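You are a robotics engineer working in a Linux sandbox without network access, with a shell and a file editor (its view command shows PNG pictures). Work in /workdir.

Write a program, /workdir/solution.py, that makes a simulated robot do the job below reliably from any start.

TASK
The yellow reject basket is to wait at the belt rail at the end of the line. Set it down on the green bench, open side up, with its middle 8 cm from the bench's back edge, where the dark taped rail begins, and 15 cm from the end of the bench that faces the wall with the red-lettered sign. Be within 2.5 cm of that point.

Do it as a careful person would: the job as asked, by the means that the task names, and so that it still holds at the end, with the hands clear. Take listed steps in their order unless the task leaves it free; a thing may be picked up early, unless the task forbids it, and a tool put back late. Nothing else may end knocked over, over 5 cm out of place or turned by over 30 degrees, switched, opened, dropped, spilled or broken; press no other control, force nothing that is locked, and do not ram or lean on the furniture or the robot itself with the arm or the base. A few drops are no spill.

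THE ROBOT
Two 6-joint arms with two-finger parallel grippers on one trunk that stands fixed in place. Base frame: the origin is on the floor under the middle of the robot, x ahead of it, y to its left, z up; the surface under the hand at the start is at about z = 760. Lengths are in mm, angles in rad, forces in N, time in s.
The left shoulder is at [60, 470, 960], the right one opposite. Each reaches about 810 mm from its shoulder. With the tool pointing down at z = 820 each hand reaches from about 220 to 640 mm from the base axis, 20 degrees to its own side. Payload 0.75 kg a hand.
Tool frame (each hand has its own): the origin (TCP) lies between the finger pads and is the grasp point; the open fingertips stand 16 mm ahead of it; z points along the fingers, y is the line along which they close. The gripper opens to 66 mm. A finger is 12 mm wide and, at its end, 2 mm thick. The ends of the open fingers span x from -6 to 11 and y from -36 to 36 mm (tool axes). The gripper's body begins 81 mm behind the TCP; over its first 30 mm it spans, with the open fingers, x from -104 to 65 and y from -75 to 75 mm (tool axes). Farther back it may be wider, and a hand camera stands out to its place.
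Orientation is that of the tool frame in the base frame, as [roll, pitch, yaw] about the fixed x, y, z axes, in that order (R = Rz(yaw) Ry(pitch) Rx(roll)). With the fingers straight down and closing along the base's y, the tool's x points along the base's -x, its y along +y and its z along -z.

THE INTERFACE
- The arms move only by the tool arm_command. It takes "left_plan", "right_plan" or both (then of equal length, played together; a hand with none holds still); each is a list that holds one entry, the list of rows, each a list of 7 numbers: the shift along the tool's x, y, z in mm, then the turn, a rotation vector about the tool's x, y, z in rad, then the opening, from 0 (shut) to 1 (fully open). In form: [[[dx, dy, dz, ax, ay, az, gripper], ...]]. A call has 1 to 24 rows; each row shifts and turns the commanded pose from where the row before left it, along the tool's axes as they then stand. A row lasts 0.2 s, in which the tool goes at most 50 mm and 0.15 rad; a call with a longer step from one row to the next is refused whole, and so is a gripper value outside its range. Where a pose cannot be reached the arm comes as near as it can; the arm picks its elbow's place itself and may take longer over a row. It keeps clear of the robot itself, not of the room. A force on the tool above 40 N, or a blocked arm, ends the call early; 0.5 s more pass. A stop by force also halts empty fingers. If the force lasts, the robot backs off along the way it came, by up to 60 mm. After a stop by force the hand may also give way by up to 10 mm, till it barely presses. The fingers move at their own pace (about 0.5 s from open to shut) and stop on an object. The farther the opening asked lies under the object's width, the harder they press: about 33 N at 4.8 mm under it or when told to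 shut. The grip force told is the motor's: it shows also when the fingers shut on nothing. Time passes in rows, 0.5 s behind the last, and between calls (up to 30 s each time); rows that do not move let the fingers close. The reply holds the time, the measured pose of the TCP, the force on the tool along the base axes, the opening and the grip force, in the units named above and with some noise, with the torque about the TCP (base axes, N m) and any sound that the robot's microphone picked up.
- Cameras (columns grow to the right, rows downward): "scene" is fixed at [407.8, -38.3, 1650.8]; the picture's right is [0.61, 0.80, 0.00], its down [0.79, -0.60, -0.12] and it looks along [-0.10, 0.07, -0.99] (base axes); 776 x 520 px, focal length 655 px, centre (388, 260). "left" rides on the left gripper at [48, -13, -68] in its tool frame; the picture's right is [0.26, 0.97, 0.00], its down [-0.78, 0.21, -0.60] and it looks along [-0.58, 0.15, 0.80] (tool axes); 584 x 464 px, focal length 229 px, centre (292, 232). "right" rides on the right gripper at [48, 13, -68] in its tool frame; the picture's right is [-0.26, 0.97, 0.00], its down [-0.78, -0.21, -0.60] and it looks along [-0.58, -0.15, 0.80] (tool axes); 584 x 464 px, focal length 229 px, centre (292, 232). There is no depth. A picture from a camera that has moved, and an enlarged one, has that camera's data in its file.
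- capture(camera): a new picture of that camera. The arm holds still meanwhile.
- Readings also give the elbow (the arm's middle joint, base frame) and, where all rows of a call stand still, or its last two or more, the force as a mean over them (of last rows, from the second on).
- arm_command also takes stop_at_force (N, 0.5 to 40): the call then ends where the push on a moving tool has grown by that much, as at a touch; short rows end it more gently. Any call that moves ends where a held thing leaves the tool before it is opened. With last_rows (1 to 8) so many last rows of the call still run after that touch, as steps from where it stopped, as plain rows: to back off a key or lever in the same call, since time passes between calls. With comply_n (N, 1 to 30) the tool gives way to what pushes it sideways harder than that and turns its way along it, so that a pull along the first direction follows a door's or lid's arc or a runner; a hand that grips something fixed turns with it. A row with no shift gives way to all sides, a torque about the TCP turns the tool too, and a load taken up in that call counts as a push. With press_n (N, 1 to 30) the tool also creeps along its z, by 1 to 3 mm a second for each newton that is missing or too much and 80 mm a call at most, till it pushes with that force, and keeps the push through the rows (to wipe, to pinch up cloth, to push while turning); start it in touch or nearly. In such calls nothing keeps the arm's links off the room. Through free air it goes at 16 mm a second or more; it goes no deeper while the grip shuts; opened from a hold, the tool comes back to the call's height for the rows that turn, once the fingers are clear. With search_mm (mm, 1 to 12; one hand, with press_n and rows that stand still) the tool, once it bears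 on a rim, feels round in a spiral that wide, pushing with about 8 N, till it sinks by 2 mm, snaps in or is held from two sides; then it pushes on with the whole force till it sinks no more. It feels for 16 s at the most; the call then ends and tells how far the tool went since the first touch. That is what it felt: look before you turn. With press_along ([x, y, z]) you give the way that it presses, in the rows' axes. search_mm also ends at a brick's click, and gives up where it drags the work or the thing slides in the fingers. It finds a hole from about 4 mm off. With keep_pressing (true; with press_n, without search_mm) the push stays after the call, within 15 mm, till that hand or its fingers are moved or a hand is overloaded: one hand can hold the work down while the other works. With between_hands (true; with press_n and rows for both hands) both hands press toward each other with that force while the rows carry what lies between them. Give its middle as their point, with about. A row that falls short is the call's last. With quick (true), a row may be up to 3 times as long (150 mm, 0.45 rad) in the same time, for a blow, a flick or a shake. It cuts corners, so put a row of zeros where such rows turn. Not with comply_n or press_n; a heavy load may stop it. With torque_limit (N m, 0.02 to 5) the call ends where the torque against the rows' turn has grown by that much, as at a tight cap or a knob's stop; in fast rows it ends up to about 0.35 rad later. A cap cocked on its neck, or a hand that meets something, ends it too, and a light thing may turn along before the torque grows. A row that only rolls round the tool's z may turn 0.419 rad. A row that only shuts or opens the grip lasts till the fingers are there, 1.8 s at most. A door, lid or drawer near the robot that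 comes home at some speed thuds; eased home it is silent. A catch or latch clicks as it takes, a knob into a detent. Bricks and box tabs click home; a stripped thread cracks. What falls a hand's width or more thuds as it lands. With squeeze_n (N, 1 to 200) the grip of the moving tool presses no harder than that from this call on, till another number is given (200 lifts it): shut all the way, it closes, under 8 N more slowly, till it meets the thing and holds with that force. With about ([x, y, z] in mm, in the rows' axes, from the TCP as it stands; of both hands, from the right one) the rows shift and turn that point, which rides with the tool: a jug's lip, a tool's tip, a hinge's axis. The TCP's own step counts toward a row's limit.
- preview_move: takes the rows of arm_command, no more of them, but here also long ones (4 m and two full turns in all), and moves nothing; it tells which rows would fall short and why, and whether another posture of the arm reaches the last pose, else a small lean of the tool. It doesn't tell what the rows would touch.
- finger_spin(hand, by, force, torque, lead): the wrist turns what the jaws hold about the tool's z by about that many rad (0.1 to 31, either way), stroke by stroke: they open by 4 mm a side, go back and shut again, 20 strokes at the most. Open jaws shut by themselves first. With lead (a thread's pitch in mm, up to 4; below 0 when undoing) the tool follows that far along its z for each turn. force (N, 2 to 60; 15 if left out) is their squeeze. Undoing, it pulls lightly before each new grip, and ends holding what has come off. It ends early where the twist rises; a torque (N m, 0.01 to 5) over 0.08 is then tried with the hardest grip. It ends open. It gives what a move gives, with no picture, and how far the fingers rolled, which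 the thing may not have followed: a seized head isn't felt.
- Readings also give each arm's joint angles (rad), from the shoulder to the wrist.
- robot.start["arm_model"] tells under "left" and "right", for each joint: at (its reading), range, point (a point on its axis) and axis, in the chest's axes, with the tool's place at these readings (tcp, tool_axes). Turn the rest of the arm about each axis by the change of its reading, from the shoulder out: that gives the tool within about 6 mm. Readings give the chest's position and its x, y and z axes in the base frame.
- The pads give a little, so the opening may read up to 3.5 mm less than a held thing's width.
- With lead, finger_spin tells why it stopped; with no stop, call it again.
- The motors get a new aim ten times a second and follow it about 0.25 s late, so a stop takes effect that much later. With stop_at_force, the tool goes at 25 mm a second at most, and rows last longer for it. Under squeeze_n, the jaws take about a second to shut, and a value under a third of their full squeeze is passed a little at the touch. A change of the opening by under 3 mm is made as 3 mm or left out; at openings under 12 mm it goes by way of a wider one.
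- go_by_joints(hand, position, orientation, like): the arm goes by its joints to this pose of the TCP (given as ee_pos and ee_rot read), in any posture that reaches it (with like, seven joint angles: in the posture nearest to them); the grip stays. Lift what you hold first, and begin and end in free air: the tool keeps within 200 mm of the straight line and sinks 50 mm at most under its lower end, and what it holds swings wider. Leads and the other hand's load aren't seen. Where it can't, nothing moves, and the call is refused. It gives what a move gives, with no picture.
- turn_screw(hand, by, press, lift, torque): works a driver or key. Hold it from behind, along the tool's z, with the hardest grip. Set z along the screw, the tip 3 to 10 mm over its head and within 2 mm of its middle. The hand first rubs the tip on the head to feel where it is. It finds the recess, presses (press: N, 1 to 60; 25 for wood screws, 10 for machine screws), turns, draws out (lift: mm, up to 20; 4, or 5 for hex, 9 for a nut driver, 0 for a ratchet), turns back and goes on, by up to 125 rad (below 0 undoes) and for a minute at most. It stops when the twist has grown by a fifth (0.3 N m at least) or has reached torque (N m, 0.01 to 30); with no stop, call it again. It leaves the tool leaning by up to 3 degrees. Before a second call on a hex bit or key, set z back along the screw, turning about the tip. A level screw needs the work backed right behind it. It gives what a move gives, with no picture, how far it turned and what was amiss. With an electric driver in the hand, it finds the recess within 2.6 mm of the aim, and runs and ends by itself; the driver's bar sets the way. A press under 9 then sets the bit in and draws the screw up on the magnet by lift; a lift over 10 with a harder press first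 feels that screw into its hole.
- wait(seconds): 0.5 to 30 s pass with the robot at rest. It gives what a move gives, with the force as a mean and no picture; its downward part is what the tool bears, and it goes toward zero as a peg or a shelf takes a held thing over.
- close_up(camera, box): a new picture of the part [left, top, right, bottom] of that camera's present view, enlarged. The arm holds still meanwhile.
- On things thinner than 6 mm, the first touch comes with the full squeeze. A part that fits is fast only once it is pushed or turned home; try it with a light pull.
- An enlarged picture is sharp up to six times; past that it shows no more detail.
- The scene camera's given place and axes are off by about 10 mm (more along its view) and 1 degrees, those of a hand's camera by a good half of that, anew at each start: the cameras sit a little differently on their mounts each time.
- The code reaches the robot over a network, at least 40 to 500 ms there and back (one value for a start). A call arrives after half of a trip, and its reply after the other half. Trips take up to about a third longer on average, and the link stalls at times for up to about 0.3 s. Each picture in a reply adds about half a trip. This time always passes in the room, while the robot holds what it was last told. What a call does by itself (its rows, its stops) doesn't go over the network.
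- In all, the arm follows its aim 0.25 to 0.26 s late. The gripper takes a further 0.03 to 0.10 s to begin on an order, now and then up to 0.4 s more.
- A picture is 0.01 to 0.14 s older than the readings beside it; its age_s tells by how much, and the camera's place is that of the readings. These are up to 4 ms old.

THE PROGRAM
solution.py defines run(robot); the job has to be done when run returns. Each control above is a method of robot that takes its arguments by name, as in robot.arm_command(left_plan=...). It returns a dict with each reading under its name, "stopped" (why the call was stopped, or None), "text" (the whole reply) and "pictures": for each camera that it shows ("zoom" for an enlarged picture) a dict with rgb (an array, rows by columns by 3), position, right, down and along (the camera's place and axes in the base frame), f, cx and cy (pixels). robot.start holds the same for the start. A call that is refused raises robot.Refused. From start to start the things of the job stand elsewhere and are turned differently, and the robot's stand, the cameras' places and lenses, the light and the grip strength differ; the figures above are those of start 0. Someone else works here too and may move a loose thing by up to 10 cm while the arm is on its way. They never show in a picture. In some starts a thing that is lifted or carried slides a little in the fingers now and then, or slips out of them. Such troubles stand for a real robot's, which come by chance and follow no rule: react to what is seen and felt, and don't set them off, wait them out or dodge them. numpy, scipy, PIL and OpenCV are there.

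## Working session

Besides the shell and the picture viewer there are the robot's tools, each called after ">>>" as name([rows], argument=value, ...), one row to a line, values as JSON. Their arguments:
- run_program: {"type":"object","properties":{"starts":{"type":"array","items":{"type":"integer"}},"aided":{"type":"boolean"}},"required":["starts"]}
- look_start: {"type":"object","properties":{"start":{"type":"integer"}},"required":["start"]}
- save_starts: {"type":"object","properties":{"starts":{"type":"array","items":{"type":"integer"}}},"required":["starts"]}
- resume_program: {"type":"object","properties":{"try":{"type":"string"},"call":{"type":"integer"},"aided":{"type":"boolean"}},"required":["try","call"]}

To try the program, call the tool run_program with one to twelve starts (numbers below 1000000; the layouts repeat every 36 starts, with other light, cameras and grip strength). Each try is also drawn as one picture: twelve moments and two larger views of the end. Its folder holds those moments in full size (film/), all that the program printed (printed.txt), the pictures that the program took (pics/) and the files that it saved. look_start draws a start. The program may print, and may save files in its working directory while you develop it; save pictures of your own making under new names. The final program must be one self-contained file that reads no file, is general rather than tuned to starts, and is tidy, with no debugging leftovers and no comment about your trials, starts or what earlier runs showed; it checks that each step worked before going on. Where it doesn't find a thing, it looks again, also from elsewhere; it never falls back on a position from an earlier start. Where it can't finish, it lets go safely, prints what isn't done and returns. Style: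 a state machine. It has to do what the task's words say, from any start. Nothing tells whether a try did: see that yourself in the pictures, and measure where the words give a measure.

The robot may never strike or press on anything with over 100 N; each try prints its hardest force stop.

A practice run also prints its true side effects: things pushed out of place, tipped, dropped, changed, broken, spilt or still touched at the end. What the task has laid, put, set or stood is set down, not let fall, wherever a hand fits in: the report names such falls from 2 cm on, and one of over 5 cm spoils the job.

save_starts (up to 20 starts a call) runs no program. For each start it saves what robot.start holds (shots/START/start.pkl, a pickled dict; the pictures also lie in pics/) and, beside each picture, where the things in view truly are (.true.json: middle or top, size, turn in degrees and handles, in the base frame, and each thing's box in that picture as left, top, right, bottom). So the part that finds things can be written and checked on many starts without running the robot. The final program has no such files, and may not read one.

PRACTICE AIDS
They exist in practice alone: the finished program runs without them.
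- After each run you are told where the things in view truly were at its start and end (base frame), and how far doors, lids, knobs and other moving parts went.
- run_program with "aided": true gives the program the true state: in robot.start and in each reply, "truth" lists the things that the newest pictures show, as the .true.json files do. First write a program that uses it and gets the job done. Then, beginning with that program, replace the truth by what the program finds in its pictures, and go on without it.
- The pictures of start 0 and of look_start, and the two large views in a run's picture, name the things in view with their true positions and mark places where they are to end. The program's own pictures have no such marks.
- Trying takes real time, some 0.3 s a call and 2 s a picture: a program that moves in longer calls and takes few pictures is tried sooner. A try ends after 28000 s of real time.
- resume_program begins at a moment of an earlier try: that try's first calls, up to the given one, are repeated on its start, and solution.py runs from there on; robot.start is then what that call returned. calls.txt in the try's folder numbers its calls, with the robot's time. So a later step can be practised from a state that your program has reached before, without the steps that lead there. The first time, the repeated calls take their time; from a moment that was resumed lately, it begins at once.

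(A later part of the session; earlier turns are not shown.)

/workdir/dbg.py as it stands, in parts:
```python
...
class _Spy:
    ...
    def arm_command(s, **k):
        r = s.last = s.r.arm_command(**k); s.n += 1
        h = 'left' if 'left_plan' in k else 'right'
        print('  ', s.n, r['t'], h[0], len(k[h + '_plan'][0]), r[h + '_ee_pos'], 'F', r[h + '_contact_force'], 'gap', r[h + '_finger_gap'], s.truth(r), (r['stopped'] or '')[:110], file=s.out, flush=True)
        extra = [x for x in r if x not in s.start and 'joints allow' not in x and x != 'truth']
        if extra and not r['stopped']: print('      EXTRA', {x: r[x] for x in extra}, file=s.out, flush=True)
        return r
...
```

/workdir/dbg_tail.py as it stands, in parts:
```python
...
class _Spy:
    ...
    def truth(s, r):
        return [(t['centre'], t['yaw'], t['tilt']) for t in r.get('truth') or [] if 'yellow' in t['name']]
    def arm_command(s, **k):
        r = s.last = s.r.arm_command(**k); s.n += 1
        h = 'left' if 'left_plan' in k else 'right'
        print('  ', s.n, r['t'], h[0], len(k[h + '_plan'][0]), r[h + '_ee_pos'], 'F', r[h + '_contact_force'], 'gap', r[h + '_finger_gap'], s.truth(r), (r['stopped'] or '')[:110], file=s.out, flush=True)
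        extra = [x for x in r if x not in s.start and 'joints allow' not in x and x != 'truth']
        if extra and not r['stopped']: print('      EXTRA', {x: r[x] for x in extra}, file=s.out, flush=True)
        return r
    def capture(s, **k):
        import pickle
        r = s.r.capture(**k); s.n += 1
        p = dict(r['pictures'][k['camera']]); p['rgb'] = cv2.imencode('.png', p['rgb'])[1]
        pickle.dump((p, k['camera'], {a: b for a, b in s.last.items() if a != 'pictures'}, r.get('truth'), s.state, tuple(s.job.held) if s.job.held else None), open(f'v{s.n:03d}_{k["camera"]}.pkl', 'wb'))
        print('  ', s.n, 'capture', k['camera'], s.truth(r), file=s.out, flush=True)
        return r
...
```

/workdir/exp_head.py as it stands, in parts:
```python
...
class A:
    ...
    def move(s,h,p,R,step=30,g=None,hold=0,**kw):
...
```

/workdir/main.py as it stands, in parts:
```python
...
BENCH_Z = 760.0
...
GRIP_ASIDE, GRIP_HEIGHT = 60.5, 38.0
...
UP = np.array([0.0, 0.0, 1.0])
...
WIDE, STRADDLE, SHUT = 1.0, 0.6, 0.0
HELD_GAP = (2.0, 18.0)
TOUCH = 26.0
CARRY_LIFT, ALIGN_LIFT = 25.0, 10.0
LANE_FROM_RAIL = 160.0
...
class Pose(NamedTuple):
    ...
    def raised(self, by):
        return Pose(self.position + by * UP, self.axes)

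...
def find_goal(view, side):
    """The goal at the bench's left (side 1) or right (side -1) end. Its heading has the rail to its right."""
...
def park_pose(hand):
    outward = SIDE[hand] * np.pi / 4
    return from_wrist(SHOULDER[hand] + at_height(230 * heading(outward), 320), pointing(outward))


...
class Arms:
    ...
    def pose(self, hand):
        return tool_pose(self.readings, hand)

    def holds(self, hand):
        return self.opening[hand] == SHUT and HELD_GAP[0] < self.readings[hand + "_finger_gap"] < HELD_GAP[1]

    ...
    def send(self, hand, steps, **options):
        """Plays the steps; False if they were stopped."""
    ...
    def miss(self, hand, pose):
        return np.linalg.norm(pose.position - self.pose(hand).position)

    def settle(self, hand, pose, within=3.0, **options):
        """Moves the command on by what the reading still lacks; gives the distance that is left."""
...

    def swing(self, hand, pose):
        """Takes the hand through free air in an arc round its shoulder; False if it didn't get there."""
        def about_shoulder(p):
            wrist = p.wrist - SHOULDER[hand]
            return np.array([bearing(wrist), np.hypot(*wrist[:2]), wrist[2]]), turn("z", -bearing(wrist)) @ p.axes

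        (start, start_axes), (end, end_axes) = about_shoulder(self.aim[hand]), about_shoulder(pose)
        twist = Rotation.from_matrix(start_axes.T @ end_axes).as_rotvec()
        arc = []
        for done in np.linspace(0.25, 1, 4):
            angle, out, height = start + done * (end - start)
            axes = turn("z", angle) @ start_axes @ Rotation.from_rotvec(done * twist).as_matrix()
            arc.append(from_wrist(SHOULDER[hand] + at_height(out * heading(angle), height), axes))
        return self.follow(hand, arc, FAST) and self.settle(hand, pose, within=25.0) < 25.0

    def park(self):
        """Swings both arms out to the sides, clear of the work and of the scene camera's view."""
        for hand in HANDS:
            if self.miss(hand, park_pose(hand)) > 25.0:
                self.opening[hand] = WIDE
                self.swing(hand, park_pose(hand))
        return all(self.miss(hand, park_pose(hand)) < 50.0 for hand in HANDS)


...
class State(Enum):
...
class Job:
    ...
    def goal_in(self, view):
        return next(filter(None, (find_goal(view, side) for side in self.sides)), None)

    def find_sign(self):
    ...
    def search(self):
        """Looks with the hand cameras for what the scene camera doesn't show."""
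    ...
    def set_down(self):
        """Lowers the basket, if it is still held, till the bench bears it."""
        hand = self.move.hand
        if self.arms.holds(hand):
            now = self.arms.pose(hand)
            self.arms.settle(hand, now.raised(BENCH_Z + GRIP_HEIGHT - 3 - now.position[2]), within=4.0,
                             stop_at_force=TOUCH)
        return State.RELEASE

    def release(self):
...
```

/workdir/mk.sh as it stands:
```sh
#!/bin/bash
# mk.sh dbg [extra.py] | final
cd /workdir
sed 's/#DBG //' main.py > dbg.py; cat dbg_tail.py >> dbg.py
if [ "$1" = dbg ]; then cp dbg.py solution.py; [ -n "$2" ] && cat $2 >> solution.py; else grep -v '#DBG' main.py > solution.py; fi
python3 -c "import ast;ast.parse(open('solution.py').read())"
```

```bash
cd /workdir && cat runs/012_start20/trace.txt | cut -c1-200 | head -120
```

```text
FIND_SIGN
   1 5.3 l 23 [224.6, 636.9, 1070.9] F [8.6, 8.3, 5.5] gap 66.0 [([348.0, -60.0, 790.0], -90.0, 0)] 
   2 8.2 r 11 [229.0, -633.2, 1076.7] F [8.5, -6.5, 4.6] gap 66.0 [([348.0, -60.0, 790.0], -90.0, 0)] 
   3 11.6 r 12 [375.1, -553.8, 1139.6] F [0.1, -2.4, 4.4] gap 66.0 [([348.0, -60.0, 790.0], -90.0, 0)] 
   4 capture right [([348.0, -60.0, 790.0], -90.0, 0)]
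SURVEY
   5 15.1 r 12 [222.8, -632.3, 1073.9] F [1.1, 0.9, -6.9] gap 66.0 [([348.0, -60.0, 790.0], -90.0, 0)] 
   6 capture scene [([348.0, -60.0, 790.0], -90.0, 0)]
     fit [1.0, 0.98, 1.77, 0.03, 0.12, -6.73, 335.39, -66.69, 0.11]
     fit ('line', 238, 250)
     fit ('line', 108, 108)
     basket ([335.0, -67.0], 0.1) goal ([505.0, -207.0], 90.4) True
PLAN
     move right -1 ([335.0, -67.0], 180.1) ([505.0, -207.0], 90.4)
APPROACH
   7 20.6 r 18 [285.1, -158.8, 970.4] F [-7.7, -8.9, -1.6] gap 66.0 [([348.0, -60.0, 790.0], -90.0, 0)] 
   8 capture right [([348.0, -60.0, 790.0], -90.0, 0)]
     fit [1.0, 0.99, 0.66, -4.98, -2.35, -12.27, 348.02, -64.83, 175.54]
HOVER
   9 23.9 r 7 [339.5, -148.4, 865.2] F [-8.9, -8.5, 1.5] gap 39.9 [([348.0, -60.0, 790.0], -90.0, 0)] 
   10 capture right [([348.0, -60.0, 790.0], -90.0, 0)]
     fit ('wall', [-2.0, -2.0, -3.0, -3.0, -3.0, -3.0, -4.0, -4.0, -4.0, -4.0, -4.0, -4.0, -4.0, -5.0, -4.0])
GRASP
   11 25.4 r 2 [344.5, -140.6, 850.6] F [-7.3, -8.7, 3.9] gap 39.9 [([348.0, -60.0, 790.0], -90.0, 0)] 
   12 28.3 r 6 [343.4, -122.3, 798.6] F [-6.9, -8.6, 4.9] gap 39.9 [([348.0, -60.0, 790.0], -90.0, 0)] 
   13 capture right [([348.0, -60.0, 790.0], -90.0, 0)]
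   14 capture scene [([348.0, -60.0, 790.0], -90.0, 0)]
   15 31.3 r 4 [344.5, -120.1, 799.6] F [-4.9, -6.3, 6.7] gap 5.6 [([348.0, -60.0, 791.0], -89.0, 1)] 
      EXTRA {'left_mean force': [9.26, 8.4, 4.42], 'right_mean force': [-5.21, -6.96, 5.96]}
     fit ('wall', [1.0, -0.0, -0.0, -1.0, -1.0, -1.0, -2.0, -2.0, -2.0, -2.0, -3.0, -3.0, -3.0, -3.0])
     fit [0.99, 0.97, 0.13, 0.0, 0.0, 0.0, 335.36, -66.93, -0.04]
CARRY
   16 32.7 r 3 [341.6, -125.7, 809.0] F [1.0, 0.5, -9.1] gap 4.6 [([345.0, -67.0, 795.0], -88.0, 5)] 
   17 34.0 r 2 [343.9, -121.1, 820.3] F [1.7, 0.6, -9.2] gap 4.6 [([348.0, -63.0, 807.0], -89.0, 5)] 
   18 39.5 r 24 [381.6, -189.9, 812.0] F [8.7, 6.8, -8.8] gap 3.6 [([439.0, -173.0, 812.0], -160.0, 3)] 
   19 42.2 r 10 [456.1, -197.3, 823.9] F [-10.5, -8.5, 1.9] gap 3.0 [([514.0, -198.0, 834.0], -178.0, 4)] 
ALIGN
   20 43.5 r 2 [457.9, -196.9, 807.9] F [-10.3, -7.5, 3.7] gap 3.0 [([516.0, -197.0, 818.0], -179.0, 4)] 
   21 capture scene [([516.0, -197.0, 817.0], -179.0, 4)]
   22 45.5 r 2 [450.4, -197.1, 802.9] F [6.7, 4.9, -1.5] gap 3.0 [([509.0, -200.0, 813.0], 179.0, 3)] 
   23 46.5 r 1 [444.8, -199.8, 798.9] F [12.0, 10.6, -8.3] gap 3.0 [([503.0, -203.0, 808.0], 179.0, 4)] 
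   24 47.4 r 1 [447.3, -197.1, 807.1] F [12.6, 10.1, -6.8] gap 3.0 [([505.0, -199.0, 817.0], 179.0, 4)] 
   25 capture scene [([505.0, -199.0, 817.0], 179.0, 4)]
     fit [0.78, 0.92, 0.25, 0.0, 0.0, 0.0, 516.53, -203.11, 92.92]
     fit [0.78, 0.9, 0.25, 0.0, 0.0, 0.0, 506.13, -205.59, 90.75]
SET_DOWN
   26 49.6 r 2 [450.6, -194.9, 807.8] F [5.1, 3.7, 1.2] gap 3.0 [([508.0, -197.0, 819.0], 179.0, 4)] 
   27 50.9 r 2 [448.6, -195.4, 801.6] F [2.1, 1.3, 4.6] gap 3.0 [([506.0, -197.0, 812.0], 179.0, 4)] 
   28 51.9 r 1 [445.5, -198.0, 793.1] F [-6.3, -6.2, 3.1] gap 3.0 [([504.0, -200.0, 803.0], 179.0, 4)] 
RELEASE
   29 53.6 r 4 [444.9, -197.1, 792.9] F [-10.1, -8.3, 4.1] gap 39.9 [([504.0, -202.0, 790.0], 179.0, 0)] 
      EXTRA {'left_mean force': [8.93, 8.3, 4.58], 'right_mean force': [-9.44, -8.09, 3.44]}
   30 55.8 r 7 [409.1, -197.7, 892.0] F [0.4, -1.2, -8.4] gap 39.9 [([504.0, -202.0, 790.0], 179.0, 0)] 
SURVEY
   31 60.1 r 18 [226.7, -633.8, 1072.2] F [2.8, -2.3, -6.6] gap 66.0 [([504.0, -202.0, 790.0], 179.0, 0)] 
   32 capture scene [([504.0, -202.0, 790.0], 179.0, 0)]
     fit [1.0, 0.99, 0.16, 0.0, 0.0, 0.0, 494.32, -208.66, 89.09]
     basket ([494.0, -209.0], 89.1) goal ([505.0, -207.0], 90.4) True
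PLAN
     move right 1 ([494.0, -209.0], 89.1) ([505.0, -207.0], 90.4)
APPROACH
   33 65.7 r 20 [403.2, -262.9, 971.3] F [-8.5, -7.3, -1.1] gap 66.0 [([504.0, -202.0, 790.0], 179.0, 0)] 
   34 capture right [([504.0, -202.0, 790.0], 179.0, 0)]
     fit [0.93, 0.98, 0.58, -4.93, -0.51, 1.06, 492.15, -215.46, 85.08]
HOVER
   35 69.0 r 7 [409.6, -213.5, 865.7] F [-8.7, -9.4, 1.5] gap 39.9 [([504.0, -202.0, 790.0], 179.0, 0)] 
   36 capture right [([504.0, -202.0, 790.0], 179.0, 0)]
     fit ('wall', [-1.0, -1.0, -1.0, -1.0, -1.0, -1.0, -2.0, -2.0, -2.0, -2.0, -2.0, -2.0, -3.0, -3.0, -3.0, -4.0])
GRASP
   37 70.5 r 2 [416.0, -206.0, 850.2] F [-10.3, -6.6, 3.6] gap 39.9 [([504.0, -202.0, 790.0], 179.0, 0)] 
   38 73.6 r 6 [433.4, -210.0, 799.7] F [-8.1, -6.2, 5.3] gap 39.9 [([504.0, -202.0, 790.0], 179.0, 0)] 
   39 capture right [([504.0, -202.0, 790.0], 179.0, 0)]
   40 capture scene [([504.0, -202.0, 790.0], 179.0, 0)]
   41 76.5 r 4 [436.7, -210.3, 801.1] F [-2.3, -1.3, 5.8] gap 6.3 [([500.0, -200.0, 791.0], -179.0, 1)] 
      EXTRA {'left_mean force': [9.07, 8.04, 4.22], 'right_mean force': [-4.54, -2.95, 6.43]}
     fit ('wall', [-13.0, -2.0, -2.0, -2.0, -3.0, -5.0, -4.0, -4.0, -4.0, -4.0, -5.0, -6.0, -6.0, -6.0, -7.0])
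     fit [1.0, 1.0, 0.22, 0.0, 0.0, 0.0, 494.14, -208.85, 89.15]
CARRY
   42 77.9 r 3 [432.5, -215.6, 807.7] F [-1.7, -0.2, -10.1] gap 6.3 [([496.0, -205.0, 796.0], -178.0, 2)] 
   43 79.0 r 2 [438.0, -211.3, 822.3] F [1.8, 1.8, -9.2] gap 6.3 [([502.0, -201.0, 811.0], -179.0, 0)] 
   44 80.0 r 1 [446.4, -214.1, 824.9] F [-11.8, -8.1, 1.4] gap 6.3 [([510.0, -202.0, 815.0], -177.0, 0)] 
ALIGN
   45 81.1 r 2 [449.2, -210.4, 807.7] F [-8.8, -4.8, 4.2] gap 6.3 [([512.0, -198.0, 797.0], -177.0, 0)] 
   46 capture scene [([513.0, -198.0, 797.0], -177.0, 0)]
   47 83.0 r 2 [453.5, -209.6, 807.9] F [-10.9, -8.0, 2.5] gap 6.3 [([517.0, -200.0, 797.0], -180.0, 1)] 
   48 capture scene [([517.0, -200.0, 797.0], -180.0, 1)]
     fit [1.0, 0.96, 0.24, 0.0, 0.0, 0.0, 501.27, -204.17, 93.34]
     fit [1.0, 0.98, 0.25, 0.0, 0.0, 0.0, 505.9, -206.31, 90.22]
SET_DOWN
   49 84.9 r 2 [454.9, -209.4, 800.6] F [-15.3, -8.7, 13.6] gap 6.3 [([518.0, -200.0, 790.0], 180.0, 0)] 
   50 85.9 r 1 [455.8, -209.2, 799.7] F [-16.2, -9.8, 17.9] gap 6.3 [([518.0, -200.0, 790.0], 180.0, 0)] 
   51 86.8 r 1 [457.3, -208.2, 798.3] F [-4.5, -2.4, 18.3] gap 5.9 [([519.0, -200.0, 790.0], 180.0, 0)] 
   52 87.8 r 1 [457.5, -208.2, 798.0] F [-0.3, -1.2, 17.2] gap 5.6 [([519.0, -199.0, 790.0], 180.0, 0)] 
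RELEASE
   53 89.5 r 4 [452.5, -210.6, 784.7] F [2.1, 0.7, 3.7] gap 39.6 [([519.0, -199.0, 790.0], 180.0, 0)] 
      EXTRA {'left_mean force': [9.0, 8.09, 4.34], 'right_mean force': [1.08, 0.25, 6.34]}
   54 91.7 r 7 [414.8, -210.9, 884.3] F [0.6, -0.5, -9.2] gap 39.6 [([519.0, -199.0, 790.0], 180.0, 0)] 
SURVEY
   55 96.4 r 20 [222.8, -631.8, 1073.0] F [1.5, -0.8, -7.3] gap 65.7 [([519.0, -199.0, 790.0], 180.0, 0)] 
   56 capture scene [([519.0, -199.0, 790.0], 180.0, 0)]
     fit [1.0, 0.99, 0.16, 0.0, 0.0, 0.0, 509.19, -206.34, 90.05]
     basket ([509.0, -206.0], 90.1) goal ([505.0, -207.0], 90.4) True
PLAN
```

```bash
cd /workdir && cat > sd.py <<'E'
import sys,re,ast
for d in sys.argv[1:]:
    blocks=re.split(r'\n(?=[A-Z])',open(d+'/trace.txt').read())
    out=''
    for b in blocks:
        s=b.split()[0]
        if s in('GRASP','CARRY','ALIGN','SET_DOWN','RELEASE'):
            rows=[]
            for l in b.split('\n')[1:]:
                m=re.search(r'(\[.*?\]) F (\[.*?\]) gap (\S+) (\[.*\])( .*)?$',l)
                if m:
                    p,F,g=ast.literal_eval(m[1]),ast.literal_eval(m[2]),float(m[3])
                    try: t=ast.literal_eval(re.match(r'\[.*?\)\]|\[\]',m[4])[0])
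                    except Exception: t=[]
                    rows.append((p[2],F[2],g,t[0][0][2] if t else 0,t[0][2] if t else 0,'S' if len(l.split(']')[-1].strip())>3 else ''))
            if s=='GRASP': rows=rows[-1:]
            if s=='RELEASE': rows=rows[:1]
            if s=='CARRY': rows=rows[-1:]
            if s=='ALIGN': rows=rows[-1:]
            out+=' '+s[:3]+' '+' '.join(f'[z{r[0]:.0f} F{r[1]:.0f} g{r[2]:.1f} b{r[3]-790:.0f}/{r[4]}{r[5]}]' for r in rows)
            if s=='RELEASE': print(d[9:],out); out=''
E
python3 sd.py runs/011_start* runs/012_start*
```

```text
start0  REL [z864 F3 g40.1 b0/0]
start0  GRA [z798 F7 g5.5 b0/0] CAR [z828 F0 g4.6 b36/1] ALI [z808 F4 g4.6 b15/1] SET [z795 F4 g4.6 b2/1] REL [z795 F-1 g39.6 b0/0]
start0  GRA [z798 F5 g6.0 b0/0] CAR [z826 F2 g5.8 b24/4] ALI [z808 F2 g4.3 b13/3] SET [z800 F6 g4.3 b5/3] [z798 F7 g4.3 b3/2] [z796 F6 g4.3 b3/2] REL [z793 F4 g39.4 b0/0]
start12  GRA [z796 F5 g5.1 b1/0] CAR [z826 F0 g3.9 b36/1] ALI [z808 F5 g3.9 b19/1] SET [z793 F4 g3.9 b3/1] REL [z794 F0 g39.9 b0/0]
start12  GRA [z798 F3 g5.7 b1/0] CAR [z825 F2 g4.5 b29/3] ALI [z806 F2 g4.5 b10/4] SET [z800 F8 g4.5 b5/3] [z796 F7 g4.8 b2/1] REL [z792 F5 g39.6 b0/0]
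start13  REL [z863 F2 g40.1 b0/0]
start13  GRA [z797 F5 g4.8 b0/1] CAR [z827 F2 g4.3 b31/3] ALI [z807 F2 g4.3 b12/3] SET [z798 F8 g4.3 b3/2] REL [z798 F-1 g39.4 b0/0]
start21  GRA [z800 F5 g5.8 b0/0] CAR [z826 F1 g4.7 b30/2] ALI [z810 F4 g4.7 b13/2] SET [z797 F7 g4.7 b2/1] REL [z797 F-2 g39.6 b0/0]
start33  REL [z864 F2 g40.0 b0/0]
start33  GRA [z798 F4 g6.5 b0/0] CAR [z825 F1 g6.2 b21/2] ALI [z808 F4 g6.2 b3/2] SET [z802 F16 g6.5 b0/0] [z802 F22 g6.2 b0/0] [z801 F25 g6.2 b0/0] [z801 F28 g6.0 b0/0] REL [z781 F6 g39.0 b0/0]
start78  GRA [z797 F4 g4.9 b1/1] CAR [z825 F0 g3.4 b34/3] ALI [z810 F4 g3.4 b18/3] SET [z797 F4 g3.4 b6/3] REL [z797 F-1 g39.5 b0/0]
start78  GRA [z799 F6 g6.1 b0/0] CAR [z827 F2 g5.3 b26/5] ALI [z806 F1 g5.3 b7/4] SET [z802 F10 g5.3 b3/2] [z797 F15 g5.7 b0/0] REL [z789 F4 g39.5 b0/0]
start1  GRA [z796 F9 g5.1 b0/0] CAR [z822 F1 g5.1 b28/0] ALI [z809 F3 g5.1 b15/1] SET [z797 F5 g5.1 b4/1] REL [z797 F5 g39.9 b0/0]
start1  GRA [z799 F6 g5.4 b0/0] CAR [z829 F1 g4.8 b33/1] ALI [z808 F4 g4.8 b12/2] SET [z798 F6 g4.8 b2/1] REL [z797 F-1 g39.9 b0/0]
start15  GRA [z797 F6 g5.4 b1/0] CAR [z824 F1 g5.1 b23/3] ALI [z809 F3 g5.1 b6/3] SET [z801 F9 g5.1 b1/1] [z800 F8 g5.1 b1/1] [z799 F11 g5.4 b0/0] [z799 F11 g5.4 b0/0] REL [z799 F-0 g39.4 b0/0]
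start15  GRA [z799 F2 g5.4 b1/1] CAR [z825 F1 g5.4 b24/2] ALI [z808 F3 g5.4 b7/2] SET [z800 F10 g5.8 b1/1] [z799 F11 g5.8 b0/0] [z798 F14 g5.8 b0/0] [z798 F19 g5.8 b0/0] REL [z787 F4 g39.8 b0/0]
start16  GRA [z800 F6 g5.9 b0/0] CAR [z826 F1 g5.5 b26/1] ALI [z808 F2 g5.5 b8/1] SET [z800 F6 g5.7 b1/1] [z798 F8 g5.7 b0/0] REL [z795 F6 g39.6 b0/0]
start16  GRA [z800 F5 g6.4 b0/0] CAR [z828 F0 g5.5 b25/5] ALI [z805 F-2 g5.3 b3/3] SET [z805 F5 g5.3 b4/3] [z801 F9 g5.5 b1/2] [z799 F12 g5.5 b1/1] [z798 F12 g5.7 b0/0] REL [z785 F3 g39.6 b0/0]
start18  GRA [z797 F4 g5.1 b0/0] CAR [z824 F1 g4.6 b27/3] ALI [z808 F4 g4.6 b10/3] SET [z799 F6 g4.8 b2/1] [z798 F9 g4.6 b1/1] REL [z798 F0 g39.6 b0/0]
start18  GRA [z798 F4 g5.1 b1/1] CAR [z827 F-0 g5.1 b33/2] ALI [z808 F-7 g5.1 b13/1] SET [z808 F3 g5.1 b14/2] [z798 F3 g5.1 b4/2] REL [z798 F4 g40.0 b0/0]
start20  GRA [z800 F7 g5.6 b1/1] CAR [z824 F2 g3.0 b44/4] ALI [z807 F-7 g3.0 b27/4] SET [z808 F1 g3.0 b29/4] [z802 F5 g3.0 b22/4] [z793 F3 g3.0 b13/4] REL [z793 F4 g39.9 b0/0]
start20  GRA [z801 F6 g6.3 b1/1] CAR [z825 F1 g6.3 b25/0] ALI [z808 F2 g6.3 b7/1] SET [z801 F14 g6.3 b0/0] [z800 F18 g6.3 b0/0] [z798 F18 g5.9 b0/0] [z798 F17 g5.6 b0/0] REL [z785 F4 g39.6 b0/0]
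start3  REL [z865 F0 g39.9 b0/0]
start3  GRA [z799 F5 g5.4 b0/0] CAR [z827 F0 g2.7 b47/0] ALI [z807 F2 g2.7 b26/0] SET [z799 F6 g2.7 b19/0] [z796 F6 g2.7 b16/1] REL [z795 F4 g39.6 b0/0]
start3  GRA [z799 F7 g6.0 b0/0] CAR [z826 F1 g5.1 b24/3] ALI [z808 F4 g5.1 b6/3] SET [z800 F12 g5.4 b1/1] [z799 F12 g5.7 b0/0] [z798 F12 g5.7 b0/0] [z798 F16 g5.7 b0/0] REL [z788 F4 g39.6 b0/0]
start30  GRA [z799 F6 g6.0 b0/0] CAR [z827 F1 g4.8 b26/3] ALI [z809 F3 g4.8 b8/3] SET [z801 F8 g4.8 b2/2] [z799 F8 g5.1 b1/1] [z798 F8 g5.1 b1/1] [z797 F10 g5.4 b0/0] REL [z786 F5 g39.6 b0/0]
start30  GRA [z794 F4 g5.1 b1/1] CAR [z826 F0 g5.1 b29/1] ALI [z808 F4 g5.1 b10/2] SET [z798 F8 g5.1 b1/1] [z797 F7 g5.1 b0/0] [z796 F3 g5.1 b0/0] REL [z794 F3 g39.3 b0/0]
start31  GRA [z798 F4 g5.2 b1/1] CAR [z826 F2 g5.2 b28/1] ALI [z808 F4 g5.2 b9/1] SET [z798 F7 g5.2 b0/0] REL [z795 F4 g40.2 b0/0]
start31  GRA [z797 F4 g5.2 b1/1] CAR [z827 F1 g5.2 b26/3] ALI [z808 F2 g5.2 b9/3] SET [z800 F10 g5.2 b1/1] [z798 F11 g5.2 b0/0] REL [z792 F4 g39.2 b0/0]
start34  GRA [z799 F6 g5.4 b0/0] CAR [z818 F-2 g5.0 b17/3] ALI [z810 F5 g5.0 b9/2] SET [z800 F10 g5.0 b1/1] [z798 F12 g5.0 b0/0] REL [z791 F6 g39.2 b0/0]
start34  GRA [z799 F6 g5.8 b0/0] CAR [z825 F0 g4.3 b31/1] ALI [z808 F1 g4.3 b14/1] SET [z797 F4 g4.3 b3/1] REL [z797 F-0 g39.2 b0/0]
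start5  REL [z868 F-1 g40.0 b0/0]
start5  GRA [z800 F6 g5.6 b0/0] CAR [z828 F0 g5.6 b28/1] ALI [z808 F4 g5.6 b7/2] SET [z800 F7 g5.6 b0/0] [z799 F9 g5.6 b0/0] [z799 F15 g5.6 b0/0] [z799 F13 g5.6 b0/0] REL [z786 F4 g39.7 b0/0]
start5  GRA [z799 F4 g5.3 b1/1] CAR [z827 F1 g5.3 b27/2] ALI [z806 F-11 g5.0 b6/3] SET [z808 F-0 g5.0 b9/1] [z804 F3 g5.0 b4/2] [z800 F10 g5.3 b1/1] [z797 F13 g5.6 b0/0] REL [z798 F1 g39.4 b0/0]
start7  GRA [z799 F6 g5.4 b0/0] CAR [z827 F1 g5.4 b29/0] ALI [z810 F5 g5.4 b10/1] SET [z800 F7 g5.4 b1/1] [z798 F10 g5.4 b0/0] [z798 F9 g5.4 b0/0] [z798 F12 g5.4 b0/0] REL [z788 F4 g39.4 b0/0]
start7  GRA [z798 F3 g4.1 b1/1] CAR [z825 F2 g4.1 b36/2] ALI [z804 F-6 g4.1 b14/1] SET [z804 F2 g4.1 b15/2] [z799 F4 g4.1 b10/2] [z795 F6 g4.1 b6/1] REL [z795 F0 g40.1 b0/0]
start93  GRA [z798 F6 g40.0 b10/12] REL [z798 F5 g40.0 b10/12]
start93  GRA [z799 F4 g5.9 b0/0] CAR [z823 F1 g3.4 b36/0] ALI [z808 F3 g3.4 b20/0] SET [z796 F4 g3.4 b8/0] REL [z795 F4 g39.4 b0/0]
```

```bash
cd /workdir && grep -n -B6 -A8 '^SET_DOWN' runs/012_start3/trace.txt | cut -c1-170 | head -24; head -50 runs/012_start3/calls.txt | tail -22 | cut -c1-160; grep -n -B6 -A8 '^SET_DOWN' runs/011_start33/trace.txt | cut -c1-170
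```

```text
61-   32 capture scene [([457.0, -254.0, 819.0], 179.0, 0)]
62-   33 63.5 r 1 [403.1, -236.5, 806.8] F [-10.4, -10.0, 1.3] gap 2.7 [([459.0, -247.0, 816.0], 180.0, 0)] 
63-   34 64.4 r 1 [402.4, -234.3, 806.6] F [-9.8, -9.4, 2.4] gap 2.7 [([458.0, -244.0, 816.0], -180.0, 0)] 
64-   35 capture scene [([458.0, -243.0, 816.0], -179.0, 0)]
65-     fit [1.0, 0.94, 0.23, 0.0, 0.0, 0.0, 431.5, -232.57, 88.71]
66-     fit [1.0, 0.98, 0.23, 0.0, 0.0, 0.0, 432.65, -221.47, 90.95]
67:SET_DOWN
68-   36 66.4 r 2 [404.1, -231.7, 798.7] F [0.4, 1.1, 6.1] gap 2.7 [([460.0, -241.0, 809.0], -179.0, 0)] 
69-   37 67.3 r 1 [404.0, -233.4, 796.1] F [3.4, 2.9, 6.1] gap 2.7 [([460.0, -243.0, 806.0], -179.0, 1)] 
70-RELEASE
71-   38 69.0 r 4 [403.6, -233.7, 795.4] F [0.6, -0.8, 3.5] gap 39.6 [([455.0, -243.0, 790.0], -179.0, 0)] 
72-      EXTRA {'left_mean force': [2.31, 0.72, -8.56], 'right_mean force': [0.16, 0.15, 4.05]}
73-   39 71.0 r 7 [364.2, -239.1, 898.6] F [-0.7, -1.4, -10.9] gap 39.6 [([455.0, -243.0, 790.0], -179.0, 0)] 
74-SURVEY
75-   40 75.7 r 20 [222.6, -631.6, 1070.5] F [1.2, -0.8, -10.1] gap 65.7 [([455.0, -243.0, 790.0], -179.0, 0)] 
--
100-   52 94.1 r 2 [399.2, -238.5, 822.7] F [-1.6, -0.1, -10.7] gap 5.1 [([459.0, -243.0, 811.0], -179.0, 3)] 
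101-   53 95.0 r 1 [406.4, -242.0, 825.5] F [-12.5, -8.3, 1.3] gap 5.1 [([466.0, -247.0, 814.0], -179.0, 3)] 
102-ALIGN
103-   54 96.1 r 2 [409.3, -242.1, 807.6] F [-11.1, -7.2, 3.9] gap 5.1 [([469.0, -247.0, 796.0], -180.0, 3)] 
104-   55 capture scene [([470.0, -247.0, 796.0], -180.0, 3)]
105-     fit [1.0, 1.0, 0.25, 0.0, 0.0, 0.0, 436.97, -223.09, 90.76]
106:SET_DOWN
107-   56 98.0 r 2 [412.8, -239.6, 800.3] F [-10.6, -5.9, 11.7] gap 5.4 [([473.0, -246.0, 791.0], -180.0, 1)] 
29 58.4 s arm_command
30 60.9 s arm_command
31 62.0 s arm_command
32 62.1 s capture
33 63.5 s arm_command
34 64.4 s arm_command
35 64.6 s capture
36 66.4 s arm_command
37 67.3 s arm_command
38 69.0 s arm_command
39 71.0 s arm_command
40 75.7 s arm_command
41 75.9 s capture
42 81.4 s arm_command
43 81.5 s capture
44 84.3 s arm_command
45 84.5 s capture
46 85.9 s arm_command
47 88.8 s arm_command
48 89.0 s capture
49 89.3 s capture
50 91.6 s arm_command
58-   29 59.6 r 2 [454.1, -402.3, 808.5] F [-12.8, -2.5, 3.8] gap 6.2 [([514.0, -402.0, 793.0], 178.0, 3)] 
59-   30 capture scene [([514.0, -402.0, 793.0], 178.0, 3)]
60-   31 61.1 r 1 [456.1, -401.6, 807.6] F [-10.5, -1.7, 4.2] gap 6.2 [([516.0, -401.0, 793.0], 180.0, 2)] 
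61-   32 capture scene [([516.0, -401.0, 793.0], 180.0, 2)]
62-     fit [1.0, 0.97, 0.26, 0.0, 0.0, 0.0, 496.72, -400.07, 88.04]
63-     fit [1.0, 0.98, 0.25, 0.0, 0.0, 0.0, 498.74, -398.53, 89.26]
64:SET_DOWN
65-   33 63.1 r 2 [459.8, -401.1, 801.7] F [-11.0, -0.4, 15.9] gap 6.5 [([520.0, -400.0, 790.0], 180.0, 0)] 
66-   34 64.0 r 1 [461.1, -400.8, 801.6] F [-7.0, -1.2, 21.7] gap 6.2 [([521.0, -400.0, 790.0], 180.0, 0)] 
67-   35 65.1 r 1 [461.3, -400.7, 801.2] F [-7.6, -1.7, 25.1] gap 6.2 [([521.0, -400.0, 790.0], 180.0, 0)] 
68-   36 66.2 r 1 [461.4, -400.8, 800.6] F [-10.1, -3.1, 28.0] gap 6.0 [([521.0, -400.0, 790.0], 180.0, 0)] 
69-RELEASE
70-   37 67.9 r 4 [451.2, -402.8, 781.2] F [0.5, -0.2, 5.6] gap 39.0 [([522.0, -400.0, 790.0], 180.0, 0)] 
71-      EXTRA {'left_mean force': [0.83, -0.66, -9.6], 'right_mean force': [-1.55, -0.58, 9.81]}
72-   38 70.2 r 8 [414.9, -403.5, 887.5] F [1.9, -0.7, -9.5] gap 39.0 [([514.0, -400.0, 790.0], 180.0, 0)] 
```

```bash
cd /workdir && cat > solution.py <<'E'
import numpy as np
from scipy.spatial.transform import Rotation as R
def run(robot):
    r=robot.start
    def show(tag,r):
        t=[(t['centre'],t['yaw'],t['tilt']) for t in r.get('truth') or [] if 'yellow' in t['name']]
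        print(tag,r['t'],r['right_ee_pos'],r['right_ee_rot'],r['right_contact_force'],r['right_finger_gap'],t,r['stopped'] if 'stopped' in r else '')
    r=robot.arm_command(right_plan=[[[0,0,0,0,0,0,0]]]); show('start',r)
    A=R.from_euler('xyz',r['right_ee_rot']).as_matrix()
    down=(-A[2]).tolist()
    r=robot.arm_command(right_plan=[[[0,0,0,0,0,0,0]]*15],press_n=4,press_along=down); show('press',r); print(r['text'])
    r=robot.arm_command(right_plan=[[[0,0,0,0,0,0,0]]*2]); show('still',r)
    r=robot.arm_command(right_plan=[[[0,0,0,0,0,0,.6]]*4]); show('open',r)
    r=robot.arm_command(right_plan=[[[0,0,-15,0,0,0,.6]]*8]); show('back',r)
E
```

```text
(no output)
```

>>> resume_program(try="012_start3", call=34, aided=true)

```text
start 3: the program ran to its end; ended at 74 s after 5 calls; force stops 0; side effects: none; picture: runs/013_start3/film.png
truly, at the start (base frame, mm): yellow reject basket middle [334.0, 139.0, 790.0], turned -90.0 degrees; long green bench middle [374.0, 2099.0, 745.0], turned -90.0 degrees; wide red basket middle [370.0, 360.0, 791.0], turned -90.0 degrees
truly, at the end (base frame, mm): yellow reject basket middle [462.0, -242.0, 790.0], turned -180.0 degrees; long green bench middle [374.0, 2099.0, 745.0], turned -90.0 degrees; wide red basket middle [370.0, 360.0, 791.0], turned -90.0 degrees
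start 65.3 [401.9, -234.1, 806.5] [-2.833, -0.002, -1.508] [-7.6, -4.7, 3.2] 2.7 [([458.0, -243.0, 816.0], -179.0, 0)] None
press 69.0 [405.3, -231.5, 780.1] [-2.82, 0.005, -1.511] [-4.7, -1.5, 15.3] 2.7 [([462.0, -242.0, 791.0], -180.0, 1)] None
t: 69.0
left_ee_pos: [223.9, 632.6, 1069.1]
left_ee_rot: [-3.114, -0.04, -2.358]
left_contact_force: [2.9, 1.0, -9.0]
left_mean force: [2.31, 0.82, -8.66]
left_torque: [0.18, -0.3, 0.02]
left_finger_gap: 66.0
left_gripper_force: 0.0
left_joint angles: [-0.805, -0.396, 0.0, 1.937, 0.026, 1.641, -0.019]
left_elbow: [17.9, 425.9, 1259.9]
right_ee_pos: [405.3, -231.5, 780.1]
right_ee_rot: [-2.82, 0.005, -1.511]
right_contact_force: [-4.7, -1.5, 15.3]
right_mean force: [-4.83, -3.06, 6.49]
right_torque: [-0.63, 0.39, -0.28]
right_finger_gap: 2.7
right_gripper_force: 32.7
right_joint angles: [0.691, 0.442, 0.0, 2.037, -0.445, 0.436, -0.557]
right_elbow: [200.1, -353.9, 1206.0]
right joints allow a turn about the tool's z of: [3.491, -2.443]
chest position: [-0.2, -0.2, 959.8]
chest axes: [[1.0, 0.0, 0.0003], [0.0, 1.0, 0.0], [-0.0003, 0.0, 1.0]]
still 70.1 [405.5, -231.4, 780.1] [-2.82, 0.007, -1.511] [-5.6, -0.4, 15.0] 2.7 [([462.0, -242.0, 791.0], -180.0, 1)] None
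open 71.8 [413.1, -231.1, 783.6] [-2.796, 0.009, -1.506] [2.2, -3.6, 9.5] 38.4 [([462.0, -242.0, 790.0], -180.0, 0)] None
back 74.1 [367.5, -235.5, 877.9] [-2.838, -0.014, -1.513] [9.4, 8.0, -6.2] 39.6 [([462.0, -242.0, 790.0], -180.0, 0)] None
```

>>> resume_program(try="011_start33", call=31, aided=true)

```text
start 33: the program ran to its end; ended at 71 s after 5 calls; force stops 0; side effects: none; picture: runs/014_start33/film.png
truly, at the start (base frame, mm): yellow reject basket middle [382.0, 150.0, 790.0], turned -90.0 degrees; long green bench middle [424.0, 1949.0, 745.0], turned -90.0 degrees
truly, at the end (base frame, mm): yellow reject basket middle [520.0, -400.0, 790.0], turned 180.0 degrees; long green bench middle [424.0, 1949.0, 745.0], turned -90.0 degrees; wide red basket middle [420.0, 440.0, 791.0], turned -90.0 degrees
start 62.0 [456.4, -401.8, 807.5] [2.829, 0.002, 1.606] [-10.4, -1.1, 6.0] 6.2 [([516.0, -401.0, 793.0], 180.0, 2)] None
press 65.7 [459.0, -401.2, 802.3] [2.819, -0.002, 1.605] [-11.8, -2.2, 9.6] 6.5 [([520.0, -400.0, 790.0], 180.0, 0)] None
t: 65.7
left_ee_pos: [222.7, 633.1, 1069.7]
left_ee_rot: [-3.119, -0.033, -2.358]
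left_contact_force: [0.9, -0.5, -9.2]
left_mean force: [0.67, -0.87, -9.66]
left_torque: [0.26, -0.38, 0.01]
left_finger_gap: 66.0
left_gripper_force: 0.1
left_joint angles: [-0.806, -0.403, 0.0, 1.939, 0.021, 1.639, -0.023]
left_elbow: [16.9, 425.1, 1258.9]
right_ee_pos: [459.0, -401.2, 802.3]
right_ee_rot: [2.819, -0.002, 1.605]
right_contact_force: [-11.8, -2.2, 9.6]
right_mean force: [-10.7, -1.57, 8.63]
right_torque: [-0.06, 0.02, -0.11]
right_finger_gap: 6.5
right_gripper_force: 32.6
right_joint angles: [0.195, 0.33, 0.0, 2.131, -0.138, 0.365, 1.852]
right_elbow: [209.9, -440.0, 1224.8]
right joints allow a turn about the tool's z of: [1.222, -4.887]
chest position: [-0.3, -0.1, 960.0]
chest axes: [[1.0, 0.0, 0.0001], [0.0, 1.0, -0.0001], [-0.0001, 0.0001, 1.0]]
still 66.8 [459.0, -401.2, 802.3] [2.819, -0.002, 1.605] [-11.6, -0.9, 9.0] 6.5 [([520.0, -400.0, 790.0], 180.0, 0)] None
open 68.9 [458.9, -400.8, 802.3] [2.819, -0.002, 1.607] [-1.5, -0.5, -0.6] 39.5 [([520.0, -400.0, 790.0], 180.0, 0)] None
back 71.2 [421.6, -405.1, 903.2] [2.842, 0.002, 1.602] [7.1, 1.2, -7.2] 39.5 [([520.0, -400.0, 790.0], 180.0, 0)] None
```

```bash
cd /workdir && cat > solution.py <<'E'
import numpy as np
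from scipy.spatial.transform import Rotation as R
def run(robot):
    def show(tag,r):
        print(tag,r['t'],r['right_ee_pos'],r['right_ee_rot'],r['right_contact_force'],r['right_finger_gap'],r['right_joint angles'],r['stopped'] if 'stopped' in r else '')
    def probe():
        ps=[]
        for s in (1,-1):
            r=robot.arm_command(right_plan=[[[0,0,20*s,0,0,0,1]]*2+[[0,0,-20*s,0,0,0,1]]*2+[[0,0,0,0,0,0,1]]]); ps.append(r['right_ee_pos'])
        print('probe',ps,np.mean(ps,0)); return r
    r=probe()
    r=robot.arm_command(right_plan=[[[8,5,15,0,0,0,1]]]); show('off',r)
    A=R.from_euler('z',-np.pi/4).as_matrix()@np.diag([-1.,1,-1])
    p=np.array([60+230*.7071,-470-230*.7071,1080])
    r=robot.go_by_joints(hand='right',position=p.tolist(),orientation=R.from_matrix(A).as_euler('xyz').tolist(),like=r['right_joint angles']); show('joints',r); print(r['text'])
    r=probe()
    r=robot.go_by_joints(hand='right',position=p.tolist(),orientation=R.from_matrix(A).as_euler('xyz').tolist(),like=r['right_joint angles']); show('joints',r)
    r=probe()
E
```

```text
(no output)
```

>>> resume_program(try="012_start3", call=5, aided=true)

```text
start 3: the program ran to its end; ended at 28 s after 9 calls; force stops 0; side effects: none; picture: runs/015_start3/film.png
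truly, at the start (base frame, mm): yellow reject basket middle [334.0, 139.0, 790.0], turned -90.0 degrees; long green bench middle [374.0, 2099.0, 745.0], turned -90.0 degrees; wide red basket middle [370.0, 360.0, 791.0], turned -90.0 degrees
truly, at the end (base frame, mm): yellow reject basket middle [334.0, 139.0, 790.0], turned -90.0 degrees; long green bench middle [374.0, 2099.0, 745.0], turned -90.0 degrees; wide red basket middle [370.0, 360.0, 791.0], turned -90.0 degrees
probe [[222.6, -632.8, 1072.1], [223.0, -634.5, 1077.2]] [ 222.8  -633.65 1074.65]
off 18.9 [220.7, -625.8, 1062.5] [3.124, -0.019, 2.356] [8.4, -9.6, 8.4] 66.0 [-0.785, -0.435, 0.0, 1.988, 0.017, 1.607, -0.002] None
joints 19.9 [221.8, -630.6, 1075.5] [3.14, -0.005, 2.356] [-7.0, 8.7, -10.2] 66.0 [-0.784, -0.428, 0.0, 1.941, 0.002, 1.635, 0.0] None
t: 19.9
left_ee_pos: [224.1, 635.2, 1072.4]
left_ee_rot: [-3.119, -0.019, -2.361]
left_contact_force: [10.9, 8.9, 5.4]
left_torque: [0.29, -0.11, 0.01]
left_finger_gap: 66.0
left_gripper_force: 0.1
left_joint angles: [-0.808, -0.403, 0.0, 1.932, 0.023, 1.634, -0.028]
left_elbow: [16.9, 424.9, 1258.9]
right_ee_pos: [221.8, -630.6, 1075.5]
right_ee_rot: [3.14, -0.005, 2.356]
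right_contact_force: [-7.0, 8.7, -10.2]
right_torque: [-0.18, -0.41, -0.03]
right_finger_gap: 66.0
right_gripper_force: 0.0
right_joint angles: [-0.784, -0.428, 0.0, 1.941, 0.002, 1.635, 0.0]
right_elbow: [10.0, -419.9, 1258.0]
chest position: [0.0, -0.2, 959.8]
chest axes: [[1.0, 0.0, 0.0], [0.0, 1.0, 0.0], [0.0, 0.0, 1.0]]
probe [[221.8, -631.0, 1075.0], [223.4, -633.1, 1078.9]] [ 222.6  -632.05 1076.95]
joints 24.2 [223.3, -633.2, 1078.0] [3.14, -0.011, 2.356] [6.1, -4.8, 8.6] 66.0 [-0.785, -0.415, 0.0, 1.922, 0.002, 1.646, -0.002] None
probe [[222.7, -631.6, 1071.9], [224.5, -633.4, 1078.9]] [ 223.6 -632.5 1075.4]
```

```bash
cd /workdir && cat > solution.py <<'E'
def run(robot):
    for i in range(3):
        rows=[[[0,0,0,0,0,0,0]]*4]
        r=robot.arm_command(right_plan=rows,left_plan=rows)
        print(r['left_finger_gap'],r['left_gripper_force'],r['right_finger_gap'],r['right_gripper_force'],end=' | ')
E
```

```text
(no output)
```

>>> run_program(starts=[3,20,33,93], aided=true)

```text
start 3: the program ran to its end; ended at 5 s after 3 calls; force stops 0; side effects: none; picture: runs/016_start3/film.png
truly, at the start (base frame, mm): yellow reject basket middle [334.0, 139.0, 790.0], turned -90.0 degrees; long green bench middle [374.0, 2099.0, 745.0], turned -90.0 degrees; wide red basket middle [370.0, 360.0, 791.0], turned -90.0 degrees
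truly, at the end (base frame, mm): yellow reject basket middle [334.0, 139.0, 790.0], turned -90.0 degrees; long green bench middle [374.0, 2099.0, 745.0], turned -90.0 degrees; wide red basket middle [370.0, 360.0, 791.0], turned -90.0 degrees
0.0 25.5 0.0 25.4 | 0.0 25.4 0.0 25.6 | 0.0 26.1 0.0 25.9 |

start 20: the program ran to its end; ended at 5 s after 3 calls; force stops 0; side effects: none; picture: runs/016_start20/film.png
truly, at the start (base frame, mm): yellow reject basket middle [348.0, -60.0, 790.0], turned -90.0 degrees; long green bench middle [424.0, 2149.0, 745.0], turned -90.0 degrees; wide red basket middle [420.0, 259.0, 791.0], turned -90.0 degrees
truly, at the end (base frame, mm): yellow reject basket middle [348.0, -60.0, 790.0], turned -90.0 degrees; long green bench middle [424.0, 2149.0, 745.0], turned -90.0 degrees; wide red basket middle [420.0, 259.0, 791.0], turned -90.0 degrees
0.0 18.9 0.0 18.5 | 0.0 18.6 0.0 18.6 | 0.0 18.7 0.0 18.3 |

start 33: the program ran to its end; ended at 5 s after 3 calls; force stops 0; side effects: none; picture: runs/016_start33/film.png
truly, at the start (base frame, mm): yellow reject basket middle [382.0, 150.0, 790.0], turned -90.0 degrees; long green bench middle [424.0, 1949.0, 745.0], turned -90.0 degrees
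truly, at the end (base frame, mm): yellow reject basket middle [382.0, 150.0, 790.0], turned -90.0 degrees; long green bench middle [424.0, 1949.0, 745.0], turned -90.0 degrees
0.0 24.8 0.0 25.5 | 0.0 24.6 0.0 25.5 | 0.0 24.7 0.0 25.8 |

start 93: the program ran to its end; ended at 5 s after 3 calls; force stops 0; side effects: none; picture: runs/016_start93/film.png
truly, at the start (base frame, mm): yellow reject basket middle [450.0, -96.0, 790.0], turned -90.0 degrees; long green bench middle [424.0, 2149.0, 745.0], turned -90.0 degrees; wide red basket middle [420.0, 273.0, 791.0], turned -90.0 degrees
truly, at the end (base frame, mm): yellow reject basket middle [450.0, -96.0, 790.0], turned -90.0 degrees; long green bench middle [424.0, 2149.0, 745.0], turned -90.0 degrees; wide red basket middle [420.0, 273.0, 791.0], turned -90.0 degrees
0.0 18.0 0.0 18.3 | 0.0 18.1 0.0 17.9 | 0.0 17.7 0.0 17.9 |
```

```bash
cd /workdir && cp main.py main_v1.py && python3 - <<'E'
s=open('main.py').read()
def rep(a,b):
    global s
    assert s.count(a)==1,a
    s=s.replace(a,b)
rep("HELD_GAP = (2.0, 18.0)\nTOUCH = 26.0\n","HELD_GAP = (0.8, 18.0)\nTOUCH, SET_DOWN_PUSH = 26.0, 4.0\n")
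rep('''    def swing(self, hand, pose):''','''    def press_down(self, hand):
        """Lets the hand sink till something bears it; gives how far it sank."""
        before = self.pose(hand)
        self.aim[hand] = before
        self.send(hand, np.zeros((8, 6)), press_n=SET_DOWN_PUSH, press_along=(-UP @ before.axes).tolist())
        self.aim[hand] = self.pose(hand)
        return before.position[2] - self.pose(hand).position[2]

    def swing(self, hand, pose):'''.replace("        self.aim[hand] = before\n",""))
rep('''            if self.miss(hand, park_pose(hand)) > 25.0:
                self.opening[hand] = WIDE
                self.swing(hand, park_pose(hand))
''','''            if self.miss(hand, park_pose(hand)) > 25.0:
                self.opening[hand] = WIDE
                if self.swing(hand, park_pose(hand)):
                    self.reset_aim(hand, park_pose(hand))
''')
rep('''    def park(self):''','''    def reset_aim(self, hand, pose):
        """Commands a pose close by outright, since stops and pressing shift the command by unknown amounts."""
        self.readings = self.robot.go_by_joints(hand=hand, position=pose.position.tolist(),
                                                orientation=Rotation.from_matrix(pose.axes).as_euler("xyz").tolist(),
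                                                like=self.readings[hand + "_joint angles"])
        self.aim[hand] = self.pose(hand) if self.readings["stopped"] else pose

    def park(self):''')
rep('''        return next(filter(None, (find_goal(view, side) for side in self.sides)), None)
''','''        goals = list(filter(None, (find_goal(view, side) for side in self.sides)))
        return goals[0] if len(goals) == 1 else None
''')
rep('''        """Lowers the basket, if it is still held, till the bench bears it."""
        hand = self.move.hand
        if self.arms.holds(hand):
            now = self.arms.pose(hand)
            self.arms.settle(hand, now.raised(BENCH_Z + GRIP_HEIGHT - 3 - now.position[2]), within=4.0,
                             stop_at_force=TOUCH)
        return State.RELEASE
''','''        """Lowers the basket, if it is still held, till it sinks no more."""
        hand = self.move.hand
        for _ in range(5):
            if not self.arms.holds(hand) or self.arms.press_down(hand) < 2.0:
                break
        return State.RELEASE
''')
open('main.py','w').write(s)
t=open('dbg_tail.py').read()
t=t.replace("    def capture(s, **k):","""    def go_by_joints(s, **k):
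        r = s.last = s.r.go_by_joints(**k); s.n += 1; h = k['hand']
        print('  ', s.n, r['t'], h[0], 'J', r[h + '_ee_pos'], 'F', r[h + '_contact_force'], 'gap', r[h + '_finger_gap'], s.truth(r), (r['stopped'] or '')[:110], file=s.out, flush=True)
        return r
    def capture(s, **k):""").replace("and x != 'truth']","and x != 'truth' and 'mean force' not in x]")
open('dbg_tail.py','w').write(t)
E
./mk.sh dbg
```

```text
(no output)
```

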